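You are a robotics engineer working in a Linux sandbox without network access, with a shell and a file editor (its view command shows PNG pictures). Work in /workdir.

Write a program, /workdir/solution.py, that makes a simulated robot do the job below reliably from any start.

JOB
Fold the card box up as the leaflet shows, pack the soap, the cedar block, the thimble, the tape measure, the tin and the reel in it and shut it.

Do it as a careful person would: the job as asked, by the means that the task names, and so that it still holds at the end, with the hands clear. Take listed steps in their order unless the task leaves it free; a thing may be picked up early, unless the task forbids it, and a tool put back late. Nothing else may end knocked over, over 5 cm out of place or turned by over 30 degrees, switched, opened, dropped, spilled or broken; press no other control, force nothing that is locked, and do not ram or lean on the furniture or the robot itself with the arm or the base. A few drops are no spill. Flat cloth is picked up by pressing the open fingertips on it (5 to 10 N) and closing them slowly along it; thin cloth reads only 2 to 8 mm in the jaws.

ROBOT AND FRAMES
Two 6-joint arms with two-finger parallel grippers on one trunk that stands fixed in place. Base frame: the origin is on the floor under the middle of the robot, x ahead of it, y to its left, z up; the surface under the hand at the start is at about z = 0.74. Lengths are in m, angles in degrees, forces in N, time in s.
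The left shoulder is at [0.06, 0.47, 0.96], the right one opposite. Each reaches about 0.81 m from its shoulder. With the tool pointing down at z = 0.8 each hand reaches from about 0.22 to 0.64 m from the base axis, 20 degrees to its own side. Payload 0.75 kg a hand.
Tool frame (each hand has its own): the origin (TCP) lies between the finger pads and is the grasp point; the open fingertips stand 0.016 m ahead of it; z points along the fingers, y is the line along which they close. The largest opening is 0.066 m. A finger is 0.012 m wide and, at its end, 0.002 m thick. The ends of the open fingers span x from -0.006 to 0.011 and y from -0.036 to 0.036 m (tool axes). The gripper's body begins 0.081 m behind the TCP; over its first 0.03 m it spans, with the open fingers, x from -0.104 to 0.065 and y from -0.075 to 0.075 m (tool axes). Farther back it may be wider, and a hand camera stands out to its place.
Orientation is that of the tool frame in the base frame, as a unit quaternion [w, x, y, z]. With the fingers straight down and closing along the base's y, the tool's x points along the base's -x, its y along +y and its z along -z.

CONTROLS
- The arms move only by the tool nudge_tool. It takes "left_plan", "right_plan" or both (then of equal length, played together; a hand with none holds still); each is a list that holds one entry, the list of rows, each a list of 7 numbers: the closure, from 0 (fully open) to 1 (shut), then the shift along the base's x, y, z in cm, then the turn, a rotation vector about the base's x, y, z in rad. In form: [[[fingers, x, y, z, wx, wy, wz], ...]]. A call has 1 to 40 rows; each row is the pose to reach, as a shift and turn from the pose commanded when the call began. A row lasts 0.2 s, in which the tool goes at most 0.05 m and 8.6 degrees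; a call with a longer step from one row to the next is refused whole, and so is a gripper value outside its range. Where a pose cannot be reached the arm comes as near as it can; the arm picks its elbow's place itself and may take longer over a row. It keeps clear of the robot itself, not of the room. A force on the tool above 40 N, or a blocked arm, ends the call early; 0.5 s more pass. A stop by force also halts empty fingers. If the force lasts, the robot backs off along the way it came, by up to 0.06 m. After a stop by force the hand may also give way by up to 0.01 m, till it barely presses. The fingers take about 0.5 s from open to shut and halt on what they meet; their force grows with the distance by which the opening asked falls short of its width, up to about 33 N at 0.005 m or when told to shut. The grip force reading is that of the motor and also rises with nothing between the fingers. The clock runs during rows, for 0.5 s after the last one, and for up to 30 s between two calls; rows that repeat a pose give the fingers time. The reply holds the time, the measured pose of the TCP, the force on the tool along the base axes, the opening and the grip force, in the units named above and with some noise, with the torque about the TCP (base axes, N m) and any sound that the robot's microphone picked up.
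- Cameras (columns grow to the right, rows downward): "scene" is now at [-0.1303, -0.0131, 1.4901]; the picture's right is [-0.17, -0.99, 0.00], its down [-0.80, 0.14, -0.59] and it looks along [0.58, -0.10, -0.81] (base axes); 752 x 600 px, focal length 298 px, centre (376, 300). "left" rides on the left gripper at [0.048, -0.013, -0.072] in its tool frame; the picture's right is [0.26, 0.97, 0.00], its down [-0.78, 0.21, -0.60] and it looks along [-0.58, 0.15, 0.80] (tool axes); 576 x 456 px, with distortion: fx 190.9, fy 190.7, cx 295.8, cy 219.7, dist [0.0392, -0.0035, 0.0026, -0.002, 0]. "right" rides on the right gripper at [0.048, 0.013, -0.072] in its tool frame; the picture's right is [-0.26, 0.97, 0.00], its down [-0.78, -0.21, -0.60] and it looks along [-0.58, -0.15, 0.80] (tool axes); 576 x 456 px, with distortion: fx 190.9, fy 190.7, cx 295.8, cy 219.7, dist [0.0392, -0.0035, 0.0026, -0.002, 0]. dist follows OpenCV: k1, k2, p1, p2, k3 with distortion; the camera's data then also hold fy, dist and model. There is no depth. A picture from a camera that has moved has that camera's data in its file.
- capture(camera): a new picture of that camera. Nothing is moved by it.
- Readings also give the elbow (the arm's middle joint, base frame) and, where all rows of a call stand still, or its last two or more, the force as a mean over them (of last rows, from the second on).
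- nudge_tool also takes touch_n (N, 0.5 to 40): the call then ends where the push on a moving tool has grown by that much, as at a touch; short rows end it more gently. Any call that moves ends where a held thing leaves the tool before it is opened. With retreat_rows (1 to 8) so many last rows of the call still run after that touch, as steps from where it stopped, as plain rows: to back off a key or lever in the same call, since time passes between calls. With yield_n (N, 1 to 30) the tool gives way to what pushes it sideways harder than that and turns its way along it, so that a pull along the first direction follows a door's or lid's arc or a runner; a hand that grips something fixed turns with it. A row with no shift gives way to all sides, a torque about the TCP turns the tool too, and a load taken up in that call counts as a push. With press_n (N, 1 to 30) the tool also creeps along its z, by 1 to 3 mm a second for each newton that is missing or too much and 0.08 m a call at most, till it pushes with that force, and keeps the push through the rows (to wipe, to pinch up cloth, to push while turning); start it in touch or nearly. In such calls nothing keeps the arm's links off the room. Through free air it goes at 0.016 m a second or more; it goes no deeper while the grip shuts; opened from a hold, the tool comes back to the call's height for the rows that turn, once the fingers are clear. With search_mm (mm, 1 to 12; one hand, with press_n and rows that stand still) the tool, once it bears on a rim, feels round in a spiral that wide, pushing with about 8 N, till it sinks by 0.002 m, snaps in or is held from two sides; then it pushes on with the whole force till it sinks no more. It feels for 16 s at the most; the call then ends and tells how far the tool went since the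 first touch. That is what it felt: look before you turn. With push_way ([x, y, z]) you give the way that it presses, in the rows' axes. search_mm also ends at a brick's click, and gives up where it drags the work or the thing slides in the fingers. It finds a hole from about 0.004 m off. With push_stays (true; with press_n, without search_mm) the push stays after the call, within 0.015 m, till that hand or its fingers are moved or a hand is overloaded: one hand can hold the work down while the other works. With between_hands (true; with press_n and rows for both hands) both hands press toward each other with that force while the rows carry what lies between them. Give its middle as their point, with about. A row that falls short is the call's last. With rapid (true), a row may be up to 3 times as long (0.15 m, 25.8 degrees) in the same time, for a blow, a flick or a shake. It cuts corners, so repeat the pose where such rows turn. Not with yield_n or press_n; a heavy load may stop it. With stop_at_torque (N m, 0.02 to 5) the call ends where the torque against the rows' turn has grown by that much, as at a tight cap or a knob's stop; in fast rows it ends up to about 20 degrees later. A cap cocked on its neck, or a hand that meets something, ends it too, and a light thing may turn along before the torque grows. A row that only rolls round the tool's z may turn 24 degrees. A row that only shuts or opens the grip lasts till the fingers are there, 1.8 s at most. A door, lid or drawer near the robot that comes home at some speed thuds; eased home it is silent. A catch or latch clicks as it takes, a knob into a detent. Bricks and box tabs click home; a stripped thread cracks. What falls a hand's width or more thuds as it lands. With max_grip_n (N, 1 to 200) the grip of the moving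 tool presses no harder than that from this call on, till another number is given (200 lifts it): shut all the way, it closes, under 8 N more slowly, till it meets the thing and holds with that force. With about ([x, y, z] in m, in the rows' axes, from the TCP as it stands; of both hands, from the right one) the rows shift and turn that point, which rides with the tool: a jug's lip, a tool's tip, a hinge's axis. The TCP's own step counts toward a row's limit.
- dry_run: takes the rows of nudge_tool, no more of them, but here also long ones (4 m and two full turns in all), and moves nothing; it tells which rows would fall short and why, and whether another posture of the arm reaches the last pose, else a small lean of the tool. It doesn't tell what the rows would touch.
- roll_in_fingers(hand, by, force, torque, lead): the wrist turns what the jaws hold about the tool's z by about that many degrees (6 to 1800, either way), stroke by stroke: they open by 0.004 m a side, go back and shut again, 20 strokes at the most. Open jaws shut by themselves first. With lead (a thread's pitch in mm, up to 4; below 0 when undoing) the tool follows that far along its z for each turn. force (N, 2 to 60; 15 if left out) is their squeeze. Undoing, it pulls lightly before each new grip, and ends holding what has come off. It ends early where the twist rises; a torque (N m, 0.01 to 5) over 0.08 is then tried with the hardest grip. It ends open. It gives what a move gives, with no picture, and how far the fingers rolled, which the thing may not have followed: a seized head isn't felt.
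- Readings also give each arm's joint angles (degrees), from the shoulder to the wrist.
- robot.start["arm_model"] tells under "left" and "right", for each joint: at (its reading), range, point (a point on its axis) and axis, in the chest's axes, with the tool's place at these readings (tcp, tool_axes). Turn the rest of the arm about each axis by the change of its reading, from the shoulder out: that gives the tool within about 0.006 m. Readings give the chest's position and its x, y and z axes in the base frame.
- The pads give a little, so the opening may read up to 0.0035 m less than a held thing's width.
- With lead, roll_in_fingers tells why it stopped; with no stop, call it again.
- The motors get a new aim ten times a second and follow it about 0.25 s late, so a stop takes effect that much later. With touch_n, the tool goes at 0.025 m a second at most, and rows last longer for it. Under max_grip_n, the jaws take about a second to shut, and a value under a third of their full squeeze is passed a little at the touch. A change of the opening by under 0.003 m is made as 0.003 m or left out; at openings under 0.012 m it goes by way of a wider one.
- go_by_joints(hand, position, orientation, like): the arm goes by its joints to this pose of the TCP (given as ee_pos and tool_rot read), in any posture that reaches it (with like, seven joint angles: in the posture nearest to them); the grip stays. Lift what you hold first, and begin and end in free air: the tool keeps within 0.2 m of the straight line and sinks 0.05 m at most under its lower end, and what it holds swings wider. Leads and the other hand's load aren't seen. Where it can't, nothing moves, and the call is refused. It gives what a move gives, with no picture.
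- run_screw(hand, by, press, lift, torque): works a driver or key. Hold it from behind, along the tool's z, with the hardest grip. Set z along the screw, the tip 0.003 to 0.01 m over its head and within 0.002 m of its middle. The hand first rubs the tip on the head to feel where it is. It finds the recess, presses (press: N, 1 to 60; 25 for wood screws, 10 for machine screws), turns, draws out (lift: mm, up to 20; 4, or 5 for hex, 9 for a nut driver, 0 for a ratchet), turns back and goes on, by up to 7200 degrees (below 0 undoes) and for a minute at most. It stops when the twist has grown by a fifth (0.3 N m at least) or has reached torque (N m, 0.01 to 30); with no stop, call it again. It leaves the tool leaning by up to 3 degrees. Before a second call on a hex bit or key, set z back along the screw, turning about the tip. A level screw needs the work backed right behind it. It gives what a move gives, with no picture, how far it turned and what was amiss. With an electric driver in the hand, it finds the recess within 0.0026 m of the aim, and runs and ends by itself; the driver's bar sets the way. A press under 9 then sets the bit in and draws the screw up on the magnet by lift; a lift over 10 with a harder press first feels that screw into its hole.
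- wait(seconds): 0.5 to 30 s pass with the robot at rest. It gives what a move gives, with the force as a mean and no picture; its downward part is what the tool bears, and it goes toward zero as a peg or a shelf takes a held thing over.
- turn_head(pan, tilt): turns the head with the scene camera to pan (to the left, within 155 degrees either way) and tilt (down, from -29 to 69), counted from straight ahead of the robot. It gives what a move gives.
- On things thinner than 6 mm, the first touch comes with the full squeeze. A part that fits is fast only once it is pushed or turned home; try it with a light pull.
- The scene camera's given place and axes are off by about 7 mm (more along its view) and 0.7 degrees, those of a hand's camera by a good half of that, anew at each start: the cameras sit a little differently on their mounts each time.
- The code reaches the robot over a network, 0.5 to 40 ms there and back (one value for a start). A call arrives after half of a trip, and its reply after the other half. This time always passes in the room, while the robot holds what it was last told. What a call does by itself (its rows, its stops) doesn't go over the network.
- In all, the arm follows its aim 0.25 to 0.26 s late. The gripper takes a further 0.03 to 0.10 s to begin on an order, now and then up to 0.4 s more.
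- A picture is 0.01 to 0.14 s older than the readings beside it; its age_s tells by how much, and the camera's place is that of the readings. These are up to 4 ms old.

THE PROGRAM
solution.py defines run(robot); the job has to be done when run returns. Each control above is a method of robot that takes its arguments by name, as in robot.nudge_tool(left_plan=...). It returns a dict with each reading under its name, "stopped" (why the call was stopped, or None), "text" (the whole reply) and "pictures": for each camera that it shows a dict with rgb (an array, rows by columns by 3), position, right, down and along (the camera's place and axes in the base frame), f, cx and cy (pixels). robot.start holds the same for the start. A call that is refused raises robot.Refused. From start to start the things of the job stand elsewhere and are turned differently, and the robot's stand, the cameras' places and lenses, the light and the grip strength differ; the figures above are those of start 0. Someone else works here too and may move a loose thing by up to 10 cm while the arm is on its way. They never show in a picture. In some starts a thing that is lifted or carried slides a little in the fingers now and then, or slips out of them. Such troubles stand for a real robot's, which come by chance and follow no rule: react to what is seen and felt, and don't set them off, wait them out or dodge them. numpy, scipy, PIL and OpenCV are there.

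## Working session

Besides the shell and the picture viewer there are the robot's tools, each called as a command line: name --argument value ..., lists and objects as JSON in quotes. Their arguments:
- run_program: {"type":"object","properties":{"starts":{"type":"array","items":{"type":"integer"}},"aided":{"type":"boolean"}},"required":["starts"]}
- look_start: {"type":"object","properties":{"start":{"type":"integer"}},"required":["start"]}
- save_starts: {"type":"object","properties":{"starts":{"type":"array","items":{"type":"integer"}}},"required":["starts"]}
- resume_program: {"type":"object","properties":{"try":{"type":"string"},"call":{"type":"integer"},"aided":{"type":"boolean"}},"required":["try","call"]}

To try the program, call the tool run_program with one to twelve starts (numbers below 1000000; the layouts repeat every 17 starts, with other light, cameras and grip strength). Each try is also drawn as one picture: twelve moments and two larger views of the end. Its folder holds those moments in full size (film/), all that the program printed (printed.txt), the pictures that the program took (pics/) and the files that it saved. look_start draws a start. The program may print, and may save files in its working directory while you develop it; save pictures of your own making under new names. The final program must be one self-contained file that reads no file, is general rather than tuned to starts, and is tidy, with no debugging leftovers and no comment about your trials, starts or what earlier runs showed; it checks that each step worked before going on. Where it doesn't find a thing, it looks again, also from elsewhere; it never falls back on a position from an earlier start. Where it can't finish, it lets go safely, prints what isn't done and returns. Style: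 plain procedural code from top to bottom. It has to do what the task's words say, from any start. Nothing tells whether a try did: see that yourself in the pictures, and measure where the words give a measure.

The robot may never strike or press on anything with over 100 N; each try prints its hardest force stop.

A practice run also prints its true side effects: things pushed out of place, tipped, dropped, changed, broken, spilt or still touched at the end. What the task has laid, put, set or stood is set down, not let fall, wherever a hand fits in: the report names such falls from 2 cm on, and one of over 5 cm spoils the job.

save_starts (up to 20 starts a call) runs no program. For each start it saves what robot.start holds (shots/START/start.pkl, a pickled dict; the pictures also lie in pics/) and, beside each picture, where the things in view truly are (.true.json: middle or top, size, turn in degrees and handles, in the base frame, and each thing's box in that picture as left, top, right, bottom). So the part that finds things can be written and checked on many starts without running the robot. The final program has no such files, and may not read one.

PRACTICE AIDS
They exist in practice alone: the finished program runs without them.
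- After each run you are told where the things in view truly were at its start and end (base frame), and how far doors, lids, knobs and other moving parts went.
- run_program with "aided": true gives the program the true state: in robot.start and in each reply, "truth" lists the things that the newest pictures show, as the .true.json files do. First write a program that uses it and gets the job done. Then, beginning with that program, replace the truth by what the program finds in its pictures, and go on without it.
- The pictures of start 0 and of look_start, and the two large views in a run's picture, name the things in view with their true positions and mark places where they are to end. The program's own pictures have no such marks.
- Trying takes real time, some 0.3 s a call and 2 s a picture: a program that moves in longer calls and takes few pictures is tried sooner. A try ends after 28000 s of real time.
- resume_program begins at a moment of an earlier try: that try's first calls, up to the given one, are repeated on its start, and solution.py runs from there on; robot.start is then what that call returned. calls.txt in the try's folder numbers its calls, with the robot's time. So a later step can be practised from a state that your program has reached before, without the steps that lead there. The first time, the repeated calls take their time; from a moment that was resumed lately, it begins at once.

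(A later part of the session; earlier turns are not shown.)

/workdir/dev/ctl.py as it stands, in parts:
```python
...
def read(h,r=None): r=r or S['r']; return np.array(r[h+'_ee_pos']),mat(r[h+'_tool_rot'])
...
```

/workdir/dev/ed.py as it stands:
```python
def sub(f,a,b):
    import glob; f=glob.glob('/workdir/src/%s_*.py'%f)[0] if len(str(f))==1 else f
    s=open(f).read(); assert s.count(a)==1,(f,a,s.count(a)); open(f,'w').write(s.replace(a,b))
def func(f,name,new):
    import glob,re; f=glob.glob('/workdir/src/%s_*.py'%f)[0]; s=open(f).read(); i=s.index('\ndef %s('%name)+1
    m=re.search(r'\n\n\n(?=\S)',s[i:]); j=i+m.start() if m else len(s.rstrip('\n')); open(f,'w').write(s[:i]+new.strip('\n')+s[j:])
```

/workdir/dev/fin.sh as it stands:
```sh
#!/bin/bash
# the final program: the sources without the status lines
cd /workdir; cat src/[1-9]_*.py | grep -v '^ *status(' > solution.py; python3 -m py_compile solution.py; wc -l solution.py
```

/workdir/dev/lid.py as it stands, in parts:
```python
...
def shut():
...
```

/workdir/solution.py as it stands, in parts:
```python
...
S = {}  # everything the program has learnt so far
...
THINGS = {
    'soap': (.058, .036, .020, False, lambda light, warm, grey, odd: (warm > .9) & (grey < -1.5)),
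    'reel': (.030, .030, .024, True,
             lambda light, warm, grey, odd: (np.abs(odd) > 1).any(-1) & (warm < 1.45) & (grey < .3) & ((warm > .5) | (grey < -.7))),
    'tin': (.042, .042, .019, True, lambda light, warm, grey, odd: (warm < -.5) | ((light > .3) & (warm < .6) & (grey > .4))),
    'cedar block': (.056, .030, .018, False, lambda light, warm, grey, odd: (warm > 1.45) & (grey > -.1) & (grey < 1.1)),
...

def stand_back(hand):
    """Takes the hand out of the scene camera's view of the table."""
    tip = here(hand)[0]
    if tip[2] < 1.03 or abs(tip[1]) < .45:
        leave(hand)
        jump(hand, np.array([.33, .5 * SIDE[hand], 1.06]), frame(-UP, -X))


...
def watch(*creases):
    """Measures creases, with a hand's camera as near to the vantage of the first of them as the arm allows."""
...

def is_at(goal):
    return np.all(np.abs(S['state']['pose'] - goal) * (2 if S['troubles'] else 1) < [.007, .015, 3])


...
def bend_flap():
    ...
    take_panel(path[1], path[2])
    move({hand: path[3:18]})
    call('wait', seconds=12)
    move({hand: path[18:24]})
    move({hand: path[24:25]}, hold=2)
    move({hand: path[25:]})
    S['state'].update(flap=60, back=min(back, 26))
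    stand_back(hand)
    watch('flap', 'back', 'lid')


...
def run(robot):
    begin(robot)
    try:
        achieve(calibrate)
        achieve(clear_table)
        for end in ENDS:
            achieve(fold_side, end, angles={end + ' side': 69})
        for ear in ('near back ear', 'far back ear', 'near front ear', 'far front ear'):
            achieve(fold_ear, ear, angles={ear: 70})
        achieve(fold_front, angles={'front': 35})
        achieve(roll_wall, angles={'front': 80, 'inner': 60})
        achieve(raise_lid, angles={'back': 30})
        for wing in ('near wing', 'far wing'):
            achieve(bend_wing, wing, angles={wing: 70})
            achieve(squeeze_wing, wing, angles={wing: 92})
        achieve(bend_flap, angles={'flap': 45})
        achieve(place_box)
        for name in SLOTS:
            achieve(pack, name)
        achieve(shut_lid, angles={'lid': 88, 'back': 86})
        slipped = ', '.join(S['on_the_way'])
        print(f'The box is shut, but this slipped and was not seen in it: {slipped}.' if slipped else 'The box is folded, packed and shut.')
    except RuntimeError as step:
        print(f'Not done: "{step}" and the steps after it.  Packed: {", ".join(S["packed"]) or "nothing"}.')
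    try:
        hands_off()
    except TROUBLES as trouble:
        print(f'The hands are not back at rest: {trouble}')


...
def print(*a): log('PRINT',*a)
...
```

```bash
cd /workdir && python3 - <<'E'
exec(open('dev/ed.py').read())
sub(6,"""def is_at(goal):""","""def watch_lid():
    stand_back(S['lid'])
    watch('flap', 'back', 'lid')


def is_at(goal):""")
sub(8,"""    stand_back(hand)
    watch('flap', 'back', 'lid')


# -""","""    watch_lid()


# -""")
sub(8,"""    stand_back(hand)
    watch('flap', 'back', 'lid')
    back, lid""","""    watch_lid()
    back, lid""")
sub(8,"""        watch('flap', 'back', 'lid')
    if abs""","""        watch_lid()
    if abs""")
sub(9,"""        slipped = ', '.join(S['on_the_way'])
        print(f'The box is shut, but this slipped and was not seen in it: {slipped}.' if slipped else 'The box is folded, packed and shut.')
""","""        print('The box is folded and shut.')
""")
sub(9,"""and the steps after it.  Packed: {", ".join(S["packed"]) or "nothing"}.')
""","""and the steps after it.')
    missing = ', '.join(name for name in THINGS if name not in S['packed'] or name in S['on_the_way'])
    print(f'Not packed: {missing}.' if missing else 'All things are packed.')
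""")
E
grep -n "watch_lid\|watch('flap'" src/*.py; grep -n "packed and shut\|Not done" dev/m_all.py dev/sim.py; python3 dev/m_all.py 3 2>&1 | grep -E '^[0-9]' | cut -d' ' -f1,2 | tr '\n' ';'; dev/fin.sh; python3 - <<'E'
import ast,re
src=open('/workdir/solution.py').read(); t=ast.parse(src)
for n in ast.walk(t):
    if isinstance(n,ast.FunctionDef):
        if len(re.findall(r'\b%s\b'%n.name,src))<2: print('unused function',n.name)
        st={x.id for x in ast.walk(n) if isinstance(x,ast.Name) and isinstance(x.ctx,ast.Store)}|{a.arg for a in n.args.args}
        ld={x.id for x in ast.walk(n) if isinstance(x,ast.Name) and isinstance(x.ctx,ast.Load)}
        if st-ld-{'_'}: print('unused in',n.name,st-ld-{'_'})
for n in t.body:
    if isinstance(n,ast.Assign):
        for x in ast.walk(n.targets[0]):
            if isinstance(x,ast.Name) and len(re.findall(r'\b%s\b'%x.id,src))<2: print('unused const',x.id)
print('longest line',max(map(len,src.split('\n'))), 'open(' in src, [w for w in ('truth','status','pickle','sleep') if w in src])
E
```

```text
src/6_holding.py:37:def watch_lid():
src/6_holding.py:39:    watch('flap', 'back', 'lid')
src/8_lid.py:123:    watch_lid()
src/8_lid.py:159:        watch_lid()
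src/8_lid.py:192:    watch_lid()
0 ok;1 ok;2 ok;3 ok;4 ok;5 ok;6 ok;7 ok;8 ok;9 ok;10 ok;11 ok;12 ok;13 ok;14 ok;15 ok;16 ok;1896 solution.py
unused function run
longest line 142 False []
```

run_program --starts '[212,213,214,215,216,217,218,219,220,221,222,223]'

```text
start 212: the program ran to its end; ended at 1226 s after 735 calls; force stops 0; side effects: none; picture: runs/108_start212/film.png
truly, at the start (base frame, m): card box middle [0.485, 0.01, 0.741], turned 166.0 degrees; soap middle [0.415, 0.371, 0.75], turned 84.0 degrees; card box inside top [0.485, 0.008, 0.743], turned 166.0 degrees; cedar block middle [0.584, -0.458, 0.749], turned -83.0 degrees; thimble middle [0.526, -0.419, 0.751], turned 63.0 degrees; tape measure middle [0.623, -0.27, 0.748], turned 33.0 degrees; tin middle [0.345, 0.281, 0.749], turned 76.0 degrees; reel middle [0.516, 0.268, 0.752], turned 68.0 degrees; card box right lid wing middle [0.328, -0.167, 0.741], turned to 0.0 degrees (shut 90.0, open 0.0); card box right back ear middle [0.343, -0.063, 0.741], turned to 0.0 degrees (shut 90.0, open 0.0); card box lid middle [0.436, -0.19, 0.741], turned to 0.0 degrees (shut 90.0, open 0.0); card box back wall middle [0.46, -0.093, 0.741], turned to -0.0 degrees (shut 90.0, open 0.0); card box right side middle [0.368, 0.039, 0.741], turned to 0.0 degrees (shut 90.0, open 0.0); card box right front ear middle [0.394, 0.143, 0.741], turned to -0.0 degrees (shut 90.0, open 0.0); card box lid flap middle [0.413, -0.284, 0.741], turned to 0.0 degrees (shut 90.0, open 0.0); card box front wall middle [0.511, 0.112, 0.741], turned to -0.0 degrees (shut 90.0, open 0.0)
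truly, at the end (base frame, m): card box middle [0.396, 0.007, 0.741], turned -178.0 degrees
truly, parts that move: card box right lid wing turns from 90 (shut) to 0 (open) degrees: 0 at the start, 0 to 164.4 on the way, 95.5 at the end; card box right back ear turns from 90 (shut) to 0 (open) degrees: 0 at the start, -0.5 to 144.4 on the way, 90 at the end; card box lid turns from 90 (shut) to 0 (open) degrees: 0 at the start, -0.6 to 94.5 on the way, 94.5 at the end; card box back wall turns from 90 (shut) to 0 (open) degrees: -0 at the start, -1.3 to 90.5 on the way, 87.5 at the end; card box right side turns from 90 (shut) to 0 (open) degrees: 0 at the start, 0 to 134.2 on the way, 89.6 at the end; card box right front ear turns from 90 (shut) to 0 (open) degrees: -0 at the start, -0.5 to 146.6 on the way, 89.6 at the end; card box lid flap turns from 90 (shut) to 0 (open) degrees: 0 at the start, -31.4 to 104 on the way, 85.2 at the end; card box front wall turns from 90 (shut) to 0 (open) degrees: -0 at the start, -0 to 91.4 on the way, 89.4 at the end
clear table: the tin is not in the fingers
The box is folded and shut.
All things are packed.

start 213: the program ran to its end; ended at 1494 s after 902 calls; force stops 0; side effects: none; picture: runs/108_start213/film.png
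truly, at the start (base frame, m): card box middle [0.477, -0.007, 0.741], turned 171.0 degrees; soap middle [0.47, 0.279, 0.75], turned -73.0 degrees; card box inside top [0.476, -0.009, 0.743], turned 171.0 degrees; cedar block middle [0.652, -0.227, 0.749], turned 110.0 degrees; thimble middle [0.511, -0.423, 0.751], turned 9.0 degrees; tape measure middle [0.599, -0.387, 0.748], turned 6.0 degrees; tin middle [0.652, 0.231, 0.749], turned 102.0 degrees; reel middle [0.55, 0.23, 0.752], turned 82.0 degrees; card box right back ear middle [0.342, -0.093, 0.741], turned to 0.0 degrees (shut 90.0, open 0.0); card box right lid wing middle [0.335, -0.197, 0.741], turned to 0.0 degrees (shut 90.0, open 0.0); card box lid middle [0.445, -0.211, 0.741], turned to -0.0 degrees (shut 90.0, open 0.0); card box back wall middle [0.46, -0.112, 0.741], turned to -0.0 degrees (shut 90.0, open 0.0); card box right side middle [0.357, 0.011, 0.741], turned to 0.0 degrees (shut 90.0, open 0.0); card box lid flap middle [0.43, -0.306, 0.741], turned to 0.0 degrees (shut 90.0, open 0.0); card box left lid wing middle [0.554, -0.231, 0.741], turned to 0.0 degrees (shut 90.0, open 0.0); card box left back ear middle [0.58, -0.13, 0.741], turned to 0.0 degrees (shut 90.0, open 0.0)
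truly, at the end (base frame, m): card box middle [0.441, 0.009, 0.741], turned 179.0 degrees; card box inside top [0.441, 0.007, 0.743], turned 179.0 degrees
truly, parts that move: card box right back ear turns from 90 (shut) to 0 (open) degrees: 0 at the start, 0 to 144.9 on the way, 89.5 at the end; card box right lid wing turns from 90 (shut) to 0 (open) degrees: 0 at the start, 0 to 170.9 on the way, 93.9 at the end; card box lid turns from 90 (shut) to 0 (open) degrees: -0 at the start, -0.7 to 94.9 on the way, 94.9 at the end; card box back wall turns from 90 (shut) to 0 (open) degrees: -0 at the start, -1.5 to 90.5 on the way, 87.6 at the end; card box right side turns from 90 (shut) to 0 (open) degrees: 0 at the start, 0 to 130.6 on the way, 89.9 at the end; card box lid flap turns from 90 (shut) to 0 (open) degrees: 0 at the start, -27.8 to 103.6 on the way, 84.8 at the end; card box left lid wing turns from 90 (shut) to 0 (open) degrees: 0 at the start, -0.2 to 165.7 on the way, 96.7 at the end; card box left back ear turns from 90 (shut) to 0 (open) degrees: 0 at the start, -1.2 to 146.3 on the way, 91.5 at the end
pack reel: the reel is not in the fingers
The box is folded and shut.
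All things are packed.

start 214: the program ran to its end; ended at 1221 s after 729 calls; force stops 0; side effects: none; picture: runs/108_start214/film.png
truly, at the start (base frame, m): card box middle [0.377, 0.029, 0.741], turned -161.0 degrees; soap middle [0.286, 0.288, 0.75], turned -114.0 degrees; card box inside top [0.378, 0.028, 0.743], turned -161.0 degrees; cedar block middle [0.33, -0.474, 0.749], turned -122.0 degrees; thimble middle [0.622, -0.394, 0.751], turned -58.0 degrees; tape measure middle [0.553, -0.45, 0.748], turned 109.0 degrees; tin middle [0.426, 0.294, 0.749], turned -119.0 degrees; reel middle [0.64, 0.367, 0.752], turned 127.0 degrees; card box right lid wing middle [0.343, -0.205, 0.741], turned to 0.0 degrees (shut 90.0, open 0.0); card box lid middle [0.446, -0.165, 0.741], turned to 0.0 degrees (shut 90.0, open 0.0); card box back wall middle [0.413, -0.071, 0.741], turned to -0.0 degrees (shut 90.0, open 0.0); card box right back ear middle [0.299, -0.11, 0.741], turned to 0.0 degrees (shut 90.0, open 0.0); card box lid flap middle [0.478, -0.256, 0.741], turned to 0.0 degrees (shut 90.0, open 0.0); card box left lid wing middle [0.551, -0.132, 0.741], turned to 0.0 degrees (shut 90.0, open 0.0); card box right side middle [0.264, -0.011, 0.741], turned to 0.0 degrees (shut 90.0, open 0.0); card box left back ear middle [0.526, -0.03, 0.741], turned to 0.0 degrees (shut 90.0, open 0.0)
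truly, at the end (base frame, m): card box middle [0.401, 0.012, 0.741], turned 180.0 degrees
truly, parts that move: card box right lid wing turns from 90 (shut) to 0 (open) degrees: 0 at the start, 0 to 164.8 on the way, 96.1 at the end; card box lid turns from 90 (shut) to 0 (open) degrees: 0 at the start, -0.5 to 94.5 on the way, 94.4 at the end; card box back wall turns from 90 (shut) to 0 (open) degrees: -0 at the start, -1.4 to 90.5 on the way, 87.5 at the end; card box right back ear turns from 90 (shut) to 0 (open) degrees: 0 at the start, 0 to 144.5 on the way, 89.5 at the end; card box lid flap turns from 90 (shut) to 0 (open) degrees: 0 at the start, -25.9 to 106.6 on the way, 85.3 at the end; card box left lid wing turns from 90 (shut) to 0 (open) degrees: 0 at the start, 0 to 172 on the way, 97.4 at the end; card box right side turns from 90 (shut) to 0 (open) degrees: 0 at the start, 0 to 130.2 on the way, 89.9 at the end; card box left back ear turns from 90 (shut) to 0 (open) degrees: 0 at the start, -1.7 to 144.8 on the way, 91.7 at the end
pack tape measure: stopped in row 6 (right hand): the held thing left the tool; the commanded pose is now the measured one
The box is folded and shut.
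All things are packed.

start 215: the program ran to its end; ended at 1260 s after 760 calls; force stops 0; side effects: none; picture: runs/108_start215/film.png
truly, at the start (base frame, m): card box middle [0.443, -0.026, 0.741], turned -3.0 degrees; soap middle [0.574, 0.424, 0.75], turned 90.0 degrees; card box inside top [0.443, -0.025, 0.743], turned -3.0 degrees; cedar block middle [0.349, -0.341, 0.749], turned 111.0 degrees; thimble middle [0.63, -0.059, 0.751], turned -50.0 degrees; tape measure middle [0.63, -0.293, 0.748], turned -177.0 degrees; tin middle [0.736, 0.34, 0.749], turned 35.0 degrees; reel middle [0.529, 0.333, 0.752], turned -7.0 degrees; card box lid flap middle [0.46, 0.276, 0.741], turned to 0.0 degrees (shut 90.0, open 0.0); card box lid middle [0.455, 0.18, 0.741], turned to 0.0 degrees (shut 90.0, open 0.0); card box left front ear middle [0.316, -0.126, 0.741], turned to -0.0 degrees (shut 90.0, open 0.0); card box left lid wing middle [0.345, 0.189, 0.741], turned to 0.0 degrees (shut 90.0, open 0.0); card box front wall middle [0.436, -0.132, 0.741], turned to -0.0 degrees (shut 90.0, open 0.0); card box wall top middle [0.435, -0.159, 0.741], turned to -0.0 degrees (shut 90.0, open 0.0); card box inner wall middle [0.433, -0.186, 0.741], turned to 0.0 degrees (shut 90.0, open 0.0); card box left side middle [0.322, -0.019, 0.741], turned to 0.0 degrees (shut 90.0, open 0.0)
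truly, at the end (base frame, m): 
truly, parts that move: card box lid flap turns from 90 (shut) to 0 (open) degrees: 0 at the start, -25.7 to 104.5 on the way, 85.4 at the end; card box lid turns from 90 (shut) to 0 (open) degrees: 0 at the start, -0.4 to 94.3 on the way, 94.3 at the end; card box left front ear turns from 90 (shut) to 0 (open) degrees: -0 at the start, -0 to 144.7 on the way, 89.6 at the end; card box left lid wing turns from 90 (shut) to 0 (open) degrees: 0 at the start, -0.2 to 163.5 on the way, 94.5 at the end; card box front wall turns from 90 (shut) to 0 (open) degrees: -0 at the start, -0 to 91.4 on the way, 89.5 at the end; card box wall top turns from 90 (shut) to 0 (open) degrees: -0 at the start, -0 to 98.4 on the way, 81.1 at the end; card box inner wall turns from 90 (shut) to 0 (open) degrees: 0 at the start, -0.7 to 108.9 on the way, 98 at the end; card box left side turns from 90 (shut) to 0 (open) degrees: 0 at the start, 0 to 131.6 on the way, 89.5 at the end
The box is folded and shut.
All things are packed.

start 216: the program ran to its end; ended at 1269 s after 762 calls; force stops 0; side effects: none; picture: runs/108_start216/film.png
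truly, at the start (base frame, m): card box middle [0.418, 0.077, 0.741], turned 178.0 degrees; soap middle [0.365, 0.345, 0.75], turned -33.0 degrees; card box inside top [0.418, 0.076, 0.743], turned 178.0 degrees; cedar block middle [0.568, -0.324, 0.749], turned -159.0 degrees; thimble middle [0.623, -0.189, 0.751], turned -9.0 degrees; tape measure middle [0.492, -0.322, 0.748], turned -178.0 degrees; tin middle [0.344, 0.424, 0.749], turned -173.0 degrees; reel middle [0.628, 0.406, 0.752], turned 113.0 degrees; card box inner wall middle [0.423, 0.237, 0.741], turned to 0.0 degrees (shut 90.0, open 0.0); card box wall top middle [0.422, 0.21, 0.741], turned to -0.0 degrees (shut 90.0, open 0.0); card box right back ear middle [0.295, -0.024, 0.741], turned to 0.0 degrees (shut 90.0, open 0.0); card box right lid wing middle [0.302, -0.129, 0.741], turned to 0.0 degrees (shut 90.0, open 0.0); card box front wall middle [0.421, 0.183, 0.741], turned to -0.0 degrees (shut 90.0, open 0.0); card box back wall middle [0.415, -0.028, 0.741], turned to -0.0 degrees (shut 90.0, open 0.0); card box lid middle [0.412, -0.129, 0.741], turned to 0.0 degrees (shut 90.0, open 0.0); card box right front ear middle [0.301, 0.188, 0.741], turned to -0.0 degrees (shut 90.0, open 0.0)
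truly, at the end (base frame, m): card box middle [0.401, 0.003, 0.741], turned -179.0 degrees; drum head middle [0.418, -0.755, 0.749], turned -90.0 degrees
truly, parts that move: card box inner wall turns from 90 (shut) to 0 (open) degrees: 0 at the start, -2.8 to 108.4 on the way, 95.4 at the end; card box wall top turns from 90 (shut) to 0 (open) degrees: -0 at the start, -0 to 97.3 on the way, 83.7 at the end; card box right back ear turns from 90 (shut) to 0 (open) degrees: 0 at the start, 0 to 146.1 on the way, 90 at the end; card box right lid wing turns from 90 (shut) to 0 (open) degrees: 0 at the start, 0 to 162.2 on the way, 93.9 at the end; card box front wall turns from 90 (shut) to 0 (open) degrees: -0 at the start, -0 to 91.4 on the way, 89.4 at the end; card box back wall turns from 90 (shut) to 0 (open) degrees: -0 at the start, -1.9 to 90.5 on the way, 87.5 at the end; card box lid turns from 90 (shut) to 0 (open) degrees: 0 at the start, -1.4 to 94.9 on the way, 94.9 at the end; card box right front ear turns from 90 (shut) to 0 (open) degrees: -0 at the start, -0 to 146.6 on the way, 89.6 at the end
clear table: the soap is not in the fingers
pack cedar block: stopped in row 5 (right hand): the held thing left the tool; the commanded pose is now the measured one
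The box is folded and shut.
All things are packed.

start 217: the program ran to its end; ended at 126 s after 108 calls; force stops 0; side effects: none; picture: runs/108_start217/film.png
truly, at the start (base frame, m): card box middle [0.447, 0.075, 0.741], turned 166.0 degrees; soap middle [0.505, 0.413, 0.75], turned 101.0 degrees; card box inside top [0.446, 0.073, 0.743], turned 166.0 degrees; cedar block middle [0.357, -0.328, 0.749], turned -131.0 degrees; thimble middle [0.526, -0.262, 0.751], turned -92.0 degrees; tape measure middle [0.698, -0.305, 0.748], turned 48.0 degrees; tin middle [0.289, 0.393, 0.749], turned 140.0 degrees; reel middle [0.643, 0.093, 0.752], turned 53.0 degrees; card box right side middle [0.33, 0.104, 0.741], turned to 0.0 degrees (shut 90.0, open 0.0); card box right front ear middle [0.356, 0.208, 0.741], turned to -0.0 degrees (shut 90.0, open 0.0); card box right back ear middle [0.304, 0.002, 0.741], turned to 0.0 degrees (shut 90.0, open 0.0); card box right lid wing middle [0.289, -0.102, 0.741], turned to 0.0 degrees (shut 90.0, open 0.0); card box front wall middle [0.472, 0.177, 0.741], turned to -0.0 degrees (shut 90.0, open 0.0); card box wall top middle [0.479, 0.204, 0.741], turned to -0.0 degrees (shut 90.0, open 0.0); card box back wall middle [0.421, -0.028, 0.741], turned to -0.0 degrees (shut 90.0, open 0.0); card box lid middle [0.397, -0.125, 0.741], turned to 0.0 degrees (shut 90.0, open 0.0)
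truly, at the end (base frame, m): card box middle [0.447, 0.075, 0.741], turned 166.0 degrees; soap middle [0.505, 0.413, 0.75], turned 101.0 degrees; card box inside top [0.446, 0.073, 0.743], turned 166.0 degrees; cedar block middle [0.362, -0.398, 0.749], turned 180.0 degrees; thimble middle [0.526, -0.397, 0.751], turned -92.0 degrees; tape measure middle [0.698, -0.305, 0.748], turned 48.0 degrees; tin middle [0.289, 0.393, 0.749], turned 140.0 degrees; reel middle [0.632, 0.023, 0.752], turned 57.0 degrees; drum head middle [0.368, -0.755, 0.749], turned -90.0 degrees; drum shell middle [0.565, -0.72, 0.802], turned -90.0 degrees; card box lid flap middle [0.374, -0.219, 0.741], turned to 0.0 degrees (shut 90.0, open 0.0); card box right front ear middle [0.356, 0.208, 0.741], turned to -0.0 degrees (shut 90.0, open 0.0)
truly, parts that move: card box right side turns from 90 (shut) to 0 (open) degrees: 0 at the start, 0 to 0 on the way, 0 at the end; card box right front ear turns from 90 (shut) to 0 (open) degrees: -0 at the start, -0 to -0 on the way, -0 at the end; card box right back ear turns from 90 (shut) to 0 (open) degrees: 0 at the start, 0 to 0 on the way, 0 at the end; card box right lid wing turns from 90 (shut) to 0 (open) degrees: 0 at the start, 0 to 0 on the way, 0 at the end; card box front wall turns from 90 (shut) to 0 (open) degrees: -0 at the start, -0 to -0 on the way, -0 at the end; card box wall top turns from 90 (shut) to 0 (open) degrees: -0 at the start, -0 to -0 on the way, -0 at the end; card box back wall turns from 90 (shut) to 0 (open) degrees: -0 at the start, -0 to -0 on the way, -0 at the end; card box lid turns from 90 (shut) to 0 (open) degrees: 0 at the start, 0 to 0 on the way, 0 at the end
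clear table: the reel is not in the fingers
clear table: the reel is out of reach
clear table: the reel is out of reach
clear table: the reel is out of reach
clear table: the reel is out of reach
clear table: the reel is out of reach
Not done: "clear table" and the steps after it.
Not packed: soap, reel, tin, cedar block, tape measure, thimble.

start 218: the program ran to its end; ended at 1184 s after 715 calls; force stops 0; side effects: none; picture: runs/108_start218/film.png
truly, at the start (base frame, m): card box middle [0.381, 0.02, 0.741], turned -167.0 degrees; soap middle [0.444, 0.382, 0.75], turned -126.0 degrees; card box inside top [0.381, 0.019, 0.743], turned -167.0 degrees; cedar block middle [0.314, -0.427, 0.749], turned 46.0 degrees; thimble middle [0.347, -0.339, 0.751], turned -49.0 degrees; tape measure middle [0.453, -0.45, 0.748], turned -145.0 degrees; tin middle [0.594, 0.351, 0.749], turned -44.0 degrees; reel middle [0.377, 0.327, 0.752], turned -73.0 degrees; card box wall top middle [0.35, 0.15, 0.741], turned to -0.0 degrees (shut 90.0, open 0.0); card box front wall middle [0.356, 0.123, 0.741], turned to -0.0 degrees (shut 90.0, open 0.0); card box inner wall middle [0.344, 0.176, 0.741], turned to 0.0 degrees (shut 90.0, open 0.0); card box left front ear middle [0.473, 0.153, 0.741], turned to -0.0 degrees (shut 90.0, open 0.0); card box left side middle [0.498, 0.048, 0.741], turned to 0.0 degrees (shut 90.0, open 0.0); card box right front ear middle [0.239, 0.097, 0.741], turned to -0.0 degrees (shut 90.0, open 0.0); card box lid middle [0.428, -0.18, 0.741], turned to 0.0 degrees (shut 90.0, open 0.0); card box right lid wing middle [0.321, -0.209, 0.741], turned to 0.0 degrees (shut 90.0, open 0.0)
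truly, at the end (base frame, m): card box middle [0.398, 0.001, 0.741], turned 179.0 degrees
truly, parts that move: card box wall top turns from 90 (shut) to 0 (open) degrees: -0 at the start, -0 to 97.4 on the way, 87.3 at the end; card box front wall turns from 90 (shut) to 0 (open) degrees: -0 at the start, -0 to 91.5 on the way, 89.4 at the end; card box inner wall turns from 90 (shut) to 0 (open) degrees: 0 at the start, -1.7 to 107.5 on the way, 91.8 at the end; card box left front ear turns from 90 (shut) to 0 (open) degrees: -0 at the start, -2.2 to 146.1 on the way, 89.6 at the end; card box left side turns from 90 (shut) to 0 (open) degrees: 0 at the start, 0 to 135.4 on the way, 89.6 at the end; card box right front ear turns from 90 (shut) to 0 (open) degrees: -0 at the start, -0 to 150.2 on the way, 89.6 at the end; card box lid turns from 90 (shut) to 0 (open) degrees: 0 at the start, -0.8 to 94.6 on the way, 94.6 at the end; card box right lid wing turns from 90 (shut) to 0 (open) degrees: 0 at the start, 0 to 172 on the way, 97.1 at the end
fold side far: the box has moved
The box is folded and shut.
All things are packed.

start 219: the program ran to its end; ended at 1210 s after 714 calls; force stops 0; side effects: none; picture: runs/108_start219/film.png
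truly, at the start (base frame, m): card box middle [0.405, -0.031, 0.741], turned 161.0 degrees; soap middle [0.339, 0.282, 0.75], turned -91.0 degrees; card box inside top [0.404, -0.033, 0.743], turned 161.0 degrees; cedar block middle [0.546, -0.341, 0.749], turned -70.0 degrees; thimble middle [0.468, -0.432, 0.751], turned 143.0 degrees; tape measure middle [0.311, -0.449, 0.748], turned 180.0 degrees; tin middle [0.462, 0.408, 0.749], turned -74.0 degrees; reel middle [0.525, 0.25, 0.752], turned -176.0 degrees; card box left lid wing middle [0.439, -0.266, 0.741], turned to 0.0 degrees (shut 90.0, open 0.0); card box lid middle [0.336, -0.226, 0.741], turned to 0.0 degrees (shut 90.0, open 0.0); card box left back ear middle [0.483, -0.171, 0.741], turned to 0.0 degrees (shut 90.0, open 0.0); card box lid flap middle [0.304, -0.316, 0.741], turned to 0.0 degrees (shut 90.0, open 0.0); card box back wall middle [0.37, -0.131, 0.741], turned to -0.0 degrees (shut 90.0, open 0.0); card box right lid wing middle [0.231, -0.192, 0.741], turned to 0.0 degrees (shut 90.0, open 0.0); card box right front ear middle [0.327, 0.11, 0.741], turned to -0.0 degrees (shut 90.0, open 0.0); card box right side middle [0.291, 0.009, 0.741], turned to 0.0 degrees (shut 90.0, open 0.0)
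truly, at the end (base frame, m): card box middle [0.404, -0.002, 0.741], turned -179.0 degrees
truly, parts that move: card box left lid wing turns from 90 (shut) to 0 (open) degrees: 0 at the start, 0 to 164.3 on the way, 95.6 at the end; card box lid turns from 90 (shut) to 0 (open) degrees: 0 at the start, -0.4 to 94.6 on the way, 94.6 at the end; card box left back ear turns from 90 (shut) to 0 (open) degrees: 0 at the start, -2.5 to 145.9 on the way, 90 at the end; card box lid flap turns from 90 (shut) to 0 (open) degrees: 0 at the start, -22.1 to 104.9 on the way, 85.1 at the end; card box back wall turns from 90 (shut) to 0 (open) degrees: -0 at the start, -1.3 to 90.5 on the way, 87.5 at the end; card box right lid wing turns from 90 (shut) to 0 (open) degrees: 0 at the start, 0 to 164.9 on the way, 95.8 at the end; card box right front ear turns from 90 (shut) to 0 (open) degrees: -0 at the start, -0 to 149.8 on the way, 89.6 at the end; card box right side turns from 90 (shut) to 0 (open) degrees: 0 at the start, 0 to 129.5 on the way, 89.6 at the end
fold ear near back ear: go_by_joints refused: it found no way there; nothing moved
pack soap: stopped in row 9 (left hand): the held thing left the tool; the commanded pose is now the measured one
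The box is folded and shut.
All things are packed.

start 220: the program ran to its end; ended at 1196 s after 726 calls; force stops 0; side effects: none; picture: runs/108_start220/film.png
truly, at the start (base frame, m): card box middle [0.414, 0.1, 0.741], turned 179.0 degrees; soap middle [0.236, 0.25, 0.75], turned -123.0 degrees; card box inside top [0.414, 0.098, 0.743], turned 179.0 degrees; cedar block middle [0.334, -0.379, 0.749], turned -173.0 degrees; thimble middle [0.465, -0.279, 0.751], turned 3.0 degrees; tape measure middle [0.486, -0.341, 0.748], turned 81.0 degrees; tin middle [0.564, 0.285, 0.749], turned 51.0 degrees; reel middle [0.307, 0.433, 0.752], turned -10.0 degrees; card box right lid wing middle [0.3, -0.108, 0.741], turned to 0.0 degrees (shut 90.0, open 0.0); card box lid middle [0.41, -0.107, 0.741], turned to 0.0 degrees (shut 90.0, open 0.0); card box lid flap middle [0.408, -0.203, 0.741], turned to 0.0 degrees (shut 90.0, open 0.0); card box right back ear middle [0.292, -0.003, 0.741], turned to 0.0 degrees (shut 90.0, open 0.0); card box back wall middle [0.412, -0.006, 0.741], turned to -0.0 degrees (shut 90.0, open 0.0); card box left lid wing middle [0.521, -0.112, 0.741], turned to 0.0 degrees (shut 90.0, open 0.0); card box front wall middle [0.416, 0.205, 0.741], turned to -0.0 degrees (shut 90.0, open 0.0); card box wall top middle [0.417, 0.233, 0.741], turned to -0.0 degrees (shut 90.0, open 0.0)
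truly, at the end (base frame, m): card box middle [0.406, 0.004, 0.741], turned -179.0 degrees; drum shell middle [0.515, -0.77, 0.802], turned -90.0 degrees; drum head middle [0.318, -0.805, 0.749], turned -90.0 degrees
truly, parts that move: card box right lid wing turns from 90 (shut) to 0 (open) degrees: 0 at the start, 0 to 163.4 on the way, 95 at the end; card box lid turns from 90 (shut) to 0 (open) degrees: 0 at the start, -0.6 to 94.9 on the way, 94.9 at the end; card box lid flap turns from 90 (shut) to 0 (open) degrees: 0 at the start, -25.6 to 104.3 on the way, 84.8 at the end; card box right back ear turns from 90 (shut) to 0 (open) degrees: 0 at the start, 0 to 144.2 on the way, 89.5 at the end; card box back wall turns from 90 (shut) to 0 (open) degrees: -0 at the start, -0.2 to 90.5 on the way, 87.6 at the end; card box left lid wing turns from 90 (shut) to 0 (open) degrees: 0 at the start, 0 to 166 on the way, 97.1 at the end; card box front wall turns from 90 (shut) to 0 (open) degrees: -0 at the start, -0 to 91.4 on the way, 89.5 at the end; card box wall top turns from 90 (shut) to 0 (open) degrees: -0 at the start, -0 to 98.2 on the way, 80.5 at the end
clear table: the tape measure is not in the fingers
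The box is folded and shut.
All things are packed.

start 221: the program ran to its end; ended at 1295 s after 789 calls; force stops 0; side effects: none; picture: runs/108_start221/film.png
truly, at the start (base frame, m): card box middle [0.425, 0.047, 0.741], turned 144.0 degrees; soap middle [0.531, 0.334, 0.75], turned 32.0 degrees; card box inside top [0.424, 0.046, 0.743], turned 144.0 degrees; cedar block middle [0.473, -0.372, 0.749], turned -135.0 degrees; thimble middle [0.721, -0.424, 0.751], turned 57.0 degrees; tape measure middle [0.518, -0.258, 0.748], turned 41.0 degrees; tin middle [0.446, 0.262, 0.749], turned 106.0 degrees; reel middle [0.571, 0.256, 0.752], turned 67.0 degrees; card box right front ear middle [0.392, 0.205, 0.741], turned to -0.0 degrees (shut 90.0, open 0.0); card box right side middle [0.328, 0.118, 0.741], turned to 0.0 degrees (shut 90.0, open 0.0); card box front wall middle [0.488, 0.132, 0.741], turned to -0.0 degrees (shut 90.0, open 0.0); card box wall top middle [0.504, 0.154, 0.741], turned to -0.0 degrees (shut 90.0, open 0.0); card box inner wall middle [0.52, 0.176, 0.741], turned to -0.0 degrees (shut 90.0, open 0.0); card box lid middle [0.303, -0.119, 0.741], turned to -0.0 degrees (shut 90.0, open 0.0); card box left lid wing middle [0.39, -0.187, 0.741], turned to 0.0 degrees (shut 90.0, open 0.0); card box lid flap middle [0.246, -0.197, 0.741], turned to -0.0 degrees (shut 90.0, open 0.0)
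truly, at the end (base frame, m): card box middle [0.404, 0.007, 0.741], turned -179.0 degrees
truly, parts that move: card box right front ear turns from 90 (shut) to 0 (open) degrees: -0 at the start, -0 to 144.7 on the way, 89.9 at the end; card box right side turns from 90 (shut) to 0 (open) degrees: 0 at the start, 0 to 131 on the way, 89.7 at the end; card box front wall turns from 90 (shut) to 0 (open) degrees: -0 at the start, -0 to 91.4 on the way, 89.4 at the end; card box wall top turns from 90 (shut) to 0 (open) degrees: -0 at the start, -0 to 97.6 on the way, 82.7 at the end; card box inner wall turns from 90 (shut) to 0 (open) degrees: -0 at the start, -1.4 to 108.6 on the way, 96.4 at the end; card box lid turns from 90 (shut) to 0 (open) degrees: -0 at the start, -0.5 to 94.4 on the way, 94.4 at the end; card box left lid wing turns from 90 (shut) to 0 (open) degrees: 0 at the start, 0 to 172 on the way, 95.6 at the end; card box lid flap turns from 90 (shut) to 0 (open) degrees: -0 at the start, -22.5 to 104.5 on the way, 85.3 at the end
fold side far: the box has moved
pack tin: the tin is not in the fingers
The box is folded and shut.
All things are packed.

start 222: the program ran to its end; ended at 1267 s after 765 calls; force stops 1, the hardest at 40 N; side effects: none; picture: runs/108_start222/film.png
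truly, at the start (base frame, m): card box middle [0.418, -0.011, 0.741], turned -164.0 degrees; soap middle [0.49, 0.216, 0.75], turned 140.0 degrees; card box inside top [0.418, -0.013, 0.743], turned -164.0 degrees; cedar block middle [0.421, -0.495, 0.749], turned 135.0 degrees; thimble middle [0.299, -0.313, 0.751], turned -119.0 degrees; tape measure middle [0.541, -0.481, 0.748], turned 35.0 degrees; tin middle [0.646, 0.115, 0.749], turned 18.0 degrees; reel middle [0.335, 0.228, 0.752], turned 76.0 degrees; card box right lid wing middle [0.368, -0.243, 0.741], turned to 0.0 degrees (shut 90.0, open 0.0); card box lid middle [0.474, -0.21, 0.741], turned to 0.0 degrees (shut 90.0, open 0.0); card box lid flap middle [0.5, -0.302, 0.741], turned to 0.0 degrees (shut 90.0, open 0.0); card box right front ear middle [0.272, 0.059, 0.741], turned to -0.0 degrees (shut 90.0, open 0.0); card box right back ear middle [0.33, -0.145, 0.741], turned to 0.0 degrees (shut 90.0, open 0.0); card box right side middle [0.302, -0.044, 0.741], turned to 0.0 degrees (shut 90.0, open 0.0); card box front wall middle [0.389, 0.091, 0.741], turned to -0.0 degrees (shut 90.0, open 0.0); card box back wall middle [0.447, -0.113, 0.741], turned to -0.0 degrees (shut 90.0, open 0.0)
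truly, at the end (base frame, m): card box middle [0.399, 0.01, 0.741], turned -180.0 degrees
truly, parts that move: card box right lid wing turns from 90 (shut) to 0 (open) degrees: 0 at the start, 0 to 162 on the way, 93.8 at the end; card box lid turns from 90 (shut) to 0 (open) degrees: 0 at the start, -0.4 to 94.9 on the way, 94.9 at the end; card box lid flap turns from 90 (shut) to 0 (open) degrees: 0 at the start, -25.3 to 109.5 on the way, 84.8 at the end; card box right front ear turns from 90 (shut) to 0 (open) degrees: -0 at the start, -0.2 to 145.6 on the way, 89.6 at the end; card box right back ear turns from 90 (shut) to 0 (open) degrees: 0 at the start, -0.2 to 148.5 on the way, 90 at the end; card box right side turns from 90 (shut) to 0 (open) degrees: 0 at the start, 0 to 134.2 on the way, 89.8 at the end; card box front wall turns from 90 (shut) to 0 (open) degrees: -0 at the start, -0 to 91.4 on the way, 89.4 at the end; card box back wall turns from 90 (shut) to 0 (open) degrees: -0 at the start, -0.1 to 90.5 on the way, 87.6 at the end
pack reel: stopped in row 1 (left hand): the force on the tool passed its limit at 40 N (the readings are from after the stop); the commanded pose is now the measured one
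The box is folded and shut.
All things are packed.

start 223: the program ran to its end; ended at 1199 s after 723 calls; force stops 0; side effects: none; picture: runs/108_start223/film.png
truly, at the start (base frame, m): card box middle [0.41, -0.001, 0.741], turned -163.0 degrees; soap middle [0.307, 0.279, 0.75], turned -64.0 degrees; card box inside top [0.411, -0.003, 0.743], turned -163.0 degrees; cedar block middle [0.543, -0.468, 0.749], turned 172.0 degrees; thimble middle [0.636, -0.098, 0.751], turned 155.0 degrees; tape measure middle [0.342, -0.439, 0.748], turned 154.0 degrees; tin middle [0.418, 0.293, 0.749], turned 53.0 degrees; reel middle [0.483, 0.298, 0.752], turned 108.0 degrees; card box inner wall middle [0.363, 0.152, 0.741], turned to 0.0 degrees (shut 90.0, open 0.0); card box wall top middle [0.371, 0.126, 0.741], turned to -0.0 degrees (shut 90.0, open 0.0); card box front wall middle [0.379, 0.1, 0.741], turned to -0.0 degrees (shut 90.0, open 0.0); card box right lid wing middle [0.367, -0.234, 0.741], turned to 0.0 degrees (shut 90.0, open 0.0); card box right back ear middle [0.326, -0.137, 0.741], turned to 0.0 degrees (shut 90.0, open 0.0); card box left front ear middle [0.494, 0.137, 0.741], turned to -0.0 degrees (shut 90.0, open 0.0); card box lid middle [0.471, -0.198, 0.741], turned to 0.0 degrees (shut 90.0, open 0.0); card box back wall middle [0.442, -0.102, 0.741], turned to -0.0 degrees (shut 90.0, open 0.0)
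truly, at the end (base frame, m): card box middle [0.4, -0.008, 0.741], turned 179.0 degrees
truly, parts that move: card box inner wall turns from 90 (shut) to 0 (open) degrees: 0 at the start, -2.2 to 106.7 on the way, 94.8 at the end; card box wall top turns from 90 (shut) to 0 (open) degrees: -0 at the start, -0 to 98.2 on the way, 84.3 at the end; card box front wall turns from 90 (shut) to 0 (open) degrees: -0 at the start, -0 to 91.4 on the way, 89.4 at the end; card box right lid wing turns from 90 (shut) to 0 (open) degrees: 0 at the start, 0 to 165.6 on the way, 96.8 at the end; card box right back ear turns from 90 (shut) to 0 (open) degrees: 0 at the start, 0 to 147.3 on the way, 89.5 at the end; card box left front ear turns from 90 (shut) to 0 (open) degrees: -0 at the start, -2.2 to 149.3 on the way, 89.6 at the end; card box lid turns from 90 (shut) to 0 (open) degrees: 0 at the start, -0.4 to 94.9 on the way, 94.9 at the end; card box back wall turns from 90 (shut) to 0 (open) degrees: -0 at the start, -0.2 to 90.5 on the way, 87.6 at the end
The box is folded and shut.
All things are packed.
```

```bash
cd /workdir && cp solution.py dev/final_108.py && cp -r src dev/src_108; cat dev/sim.py | head -30; ls runs/108_start217/pics/*.png | tail -22 | xargs -n1 basename | tr '\n' ' '; python3 - <<'E'
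import glob,cv2,numpy as np,re
k=lambda p:int(p.split('/')[-1].split('_')[0])
P=sorted(glob.glob('/workdir/runs/108_start217/pics/*_scene.png'),key=k)
a=cv2.imread(P[-1])[170:398,232:520]
L=open('/workdir/runs/108_start222/calls.txt').read().split('\n'); print([l for l in L if 'stop' in l or 'force' in l][:3])
cv2.imwrite('/workdir/dev/v.png',cv2.resize(a,(720,570),interpolation=cv2.INTER_CUBIC))
E
```

```text
# a robot without physics that moves as told: for reach checks and syntax
exec(open('/workdir/dev/off.py').read())
class Mock:
    class Refused(Exception): pass
    def __init__(s):
        s.q={h:np.radians([45,8,85,0,88,45.]) for h in SIDE}; s.g={h:0. for h in SIDE}; s.t=0; s.calls=0; s.w=.002; s.start=s.reply()
    def reply(s):
        r=dict(clock=s.t,text='',stopped=None); s.calls+=1
        for h in SIDE:
            p,R=chain(h,s.q[h])[:2]; x,y,z,w=Rotation.from_matrix(R).as_quat()
            r.update({h+'_ee_pos':p,h+'_tool_rot':[w,x,y,z],h+'_joint angles':np.degrees(np.insert(s.q[h],2,0)),h+'_force':[0,0,0],h+'_grip_width':max(s.w or 0,.066*(1-s.g[h]))})
        return r
    def go_by_joints(s,hand,position,orientation,like): s.q[hand]=np.radians(np.delete(like,2)); s.t+=2.5; return s.reply()
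    def nudge_tool(s,**k):
        for h in SIDE:
            if h+'_plan' in k:
                p,R=chain(h,s.q[h])[:2]; last=np.zeros(7); n=len(k[h+'_plan'][0])
                for w in np.array(k[h+'_plan'][0]):
                    if np.linalg.norm(w[1:4]-last[1:4])>5 or np.linalg.norm(rotvec(rot(w[4:])@rot(last[4:]).T))>.15: raise s.Refused('row too long %s'%(w-last))
                    last=w; Q=rot(w[4:])@R; s.q[h]=inverse(h,p+w[1:4]/100+Q@TIP,Q,s.q[h]); s.g[h]=w[0]
                    if s.q[h] is None: raise s.Refused('beyond reach')
        s.t+=.5+.2*n; return s.reply()
    def wait(s,seconds): s.t+=seconds; return s.reply()
def settle(*a,**k): pass
def take(c): return None
def look(c,e=()): return 1
def status(*a): pass
def log(*a): pass
def mark(*a): pass
def setup(pose,fh='left',edge=.25,leaflet=.68,**A):
034_scene.png 037_left.png 042_left.png 056_scene.png 057_left.png 059_scene.png 062_right.png 077_right.png 098_scene.png 099_left.png 101_scene.png 104_scene.png 105_left.png 107_scene.png 110_scene.png 111_left.png 113_scene.png 116_scene.png 117_left.png 119_scene.png 122_scene.png 123_left.png []
```

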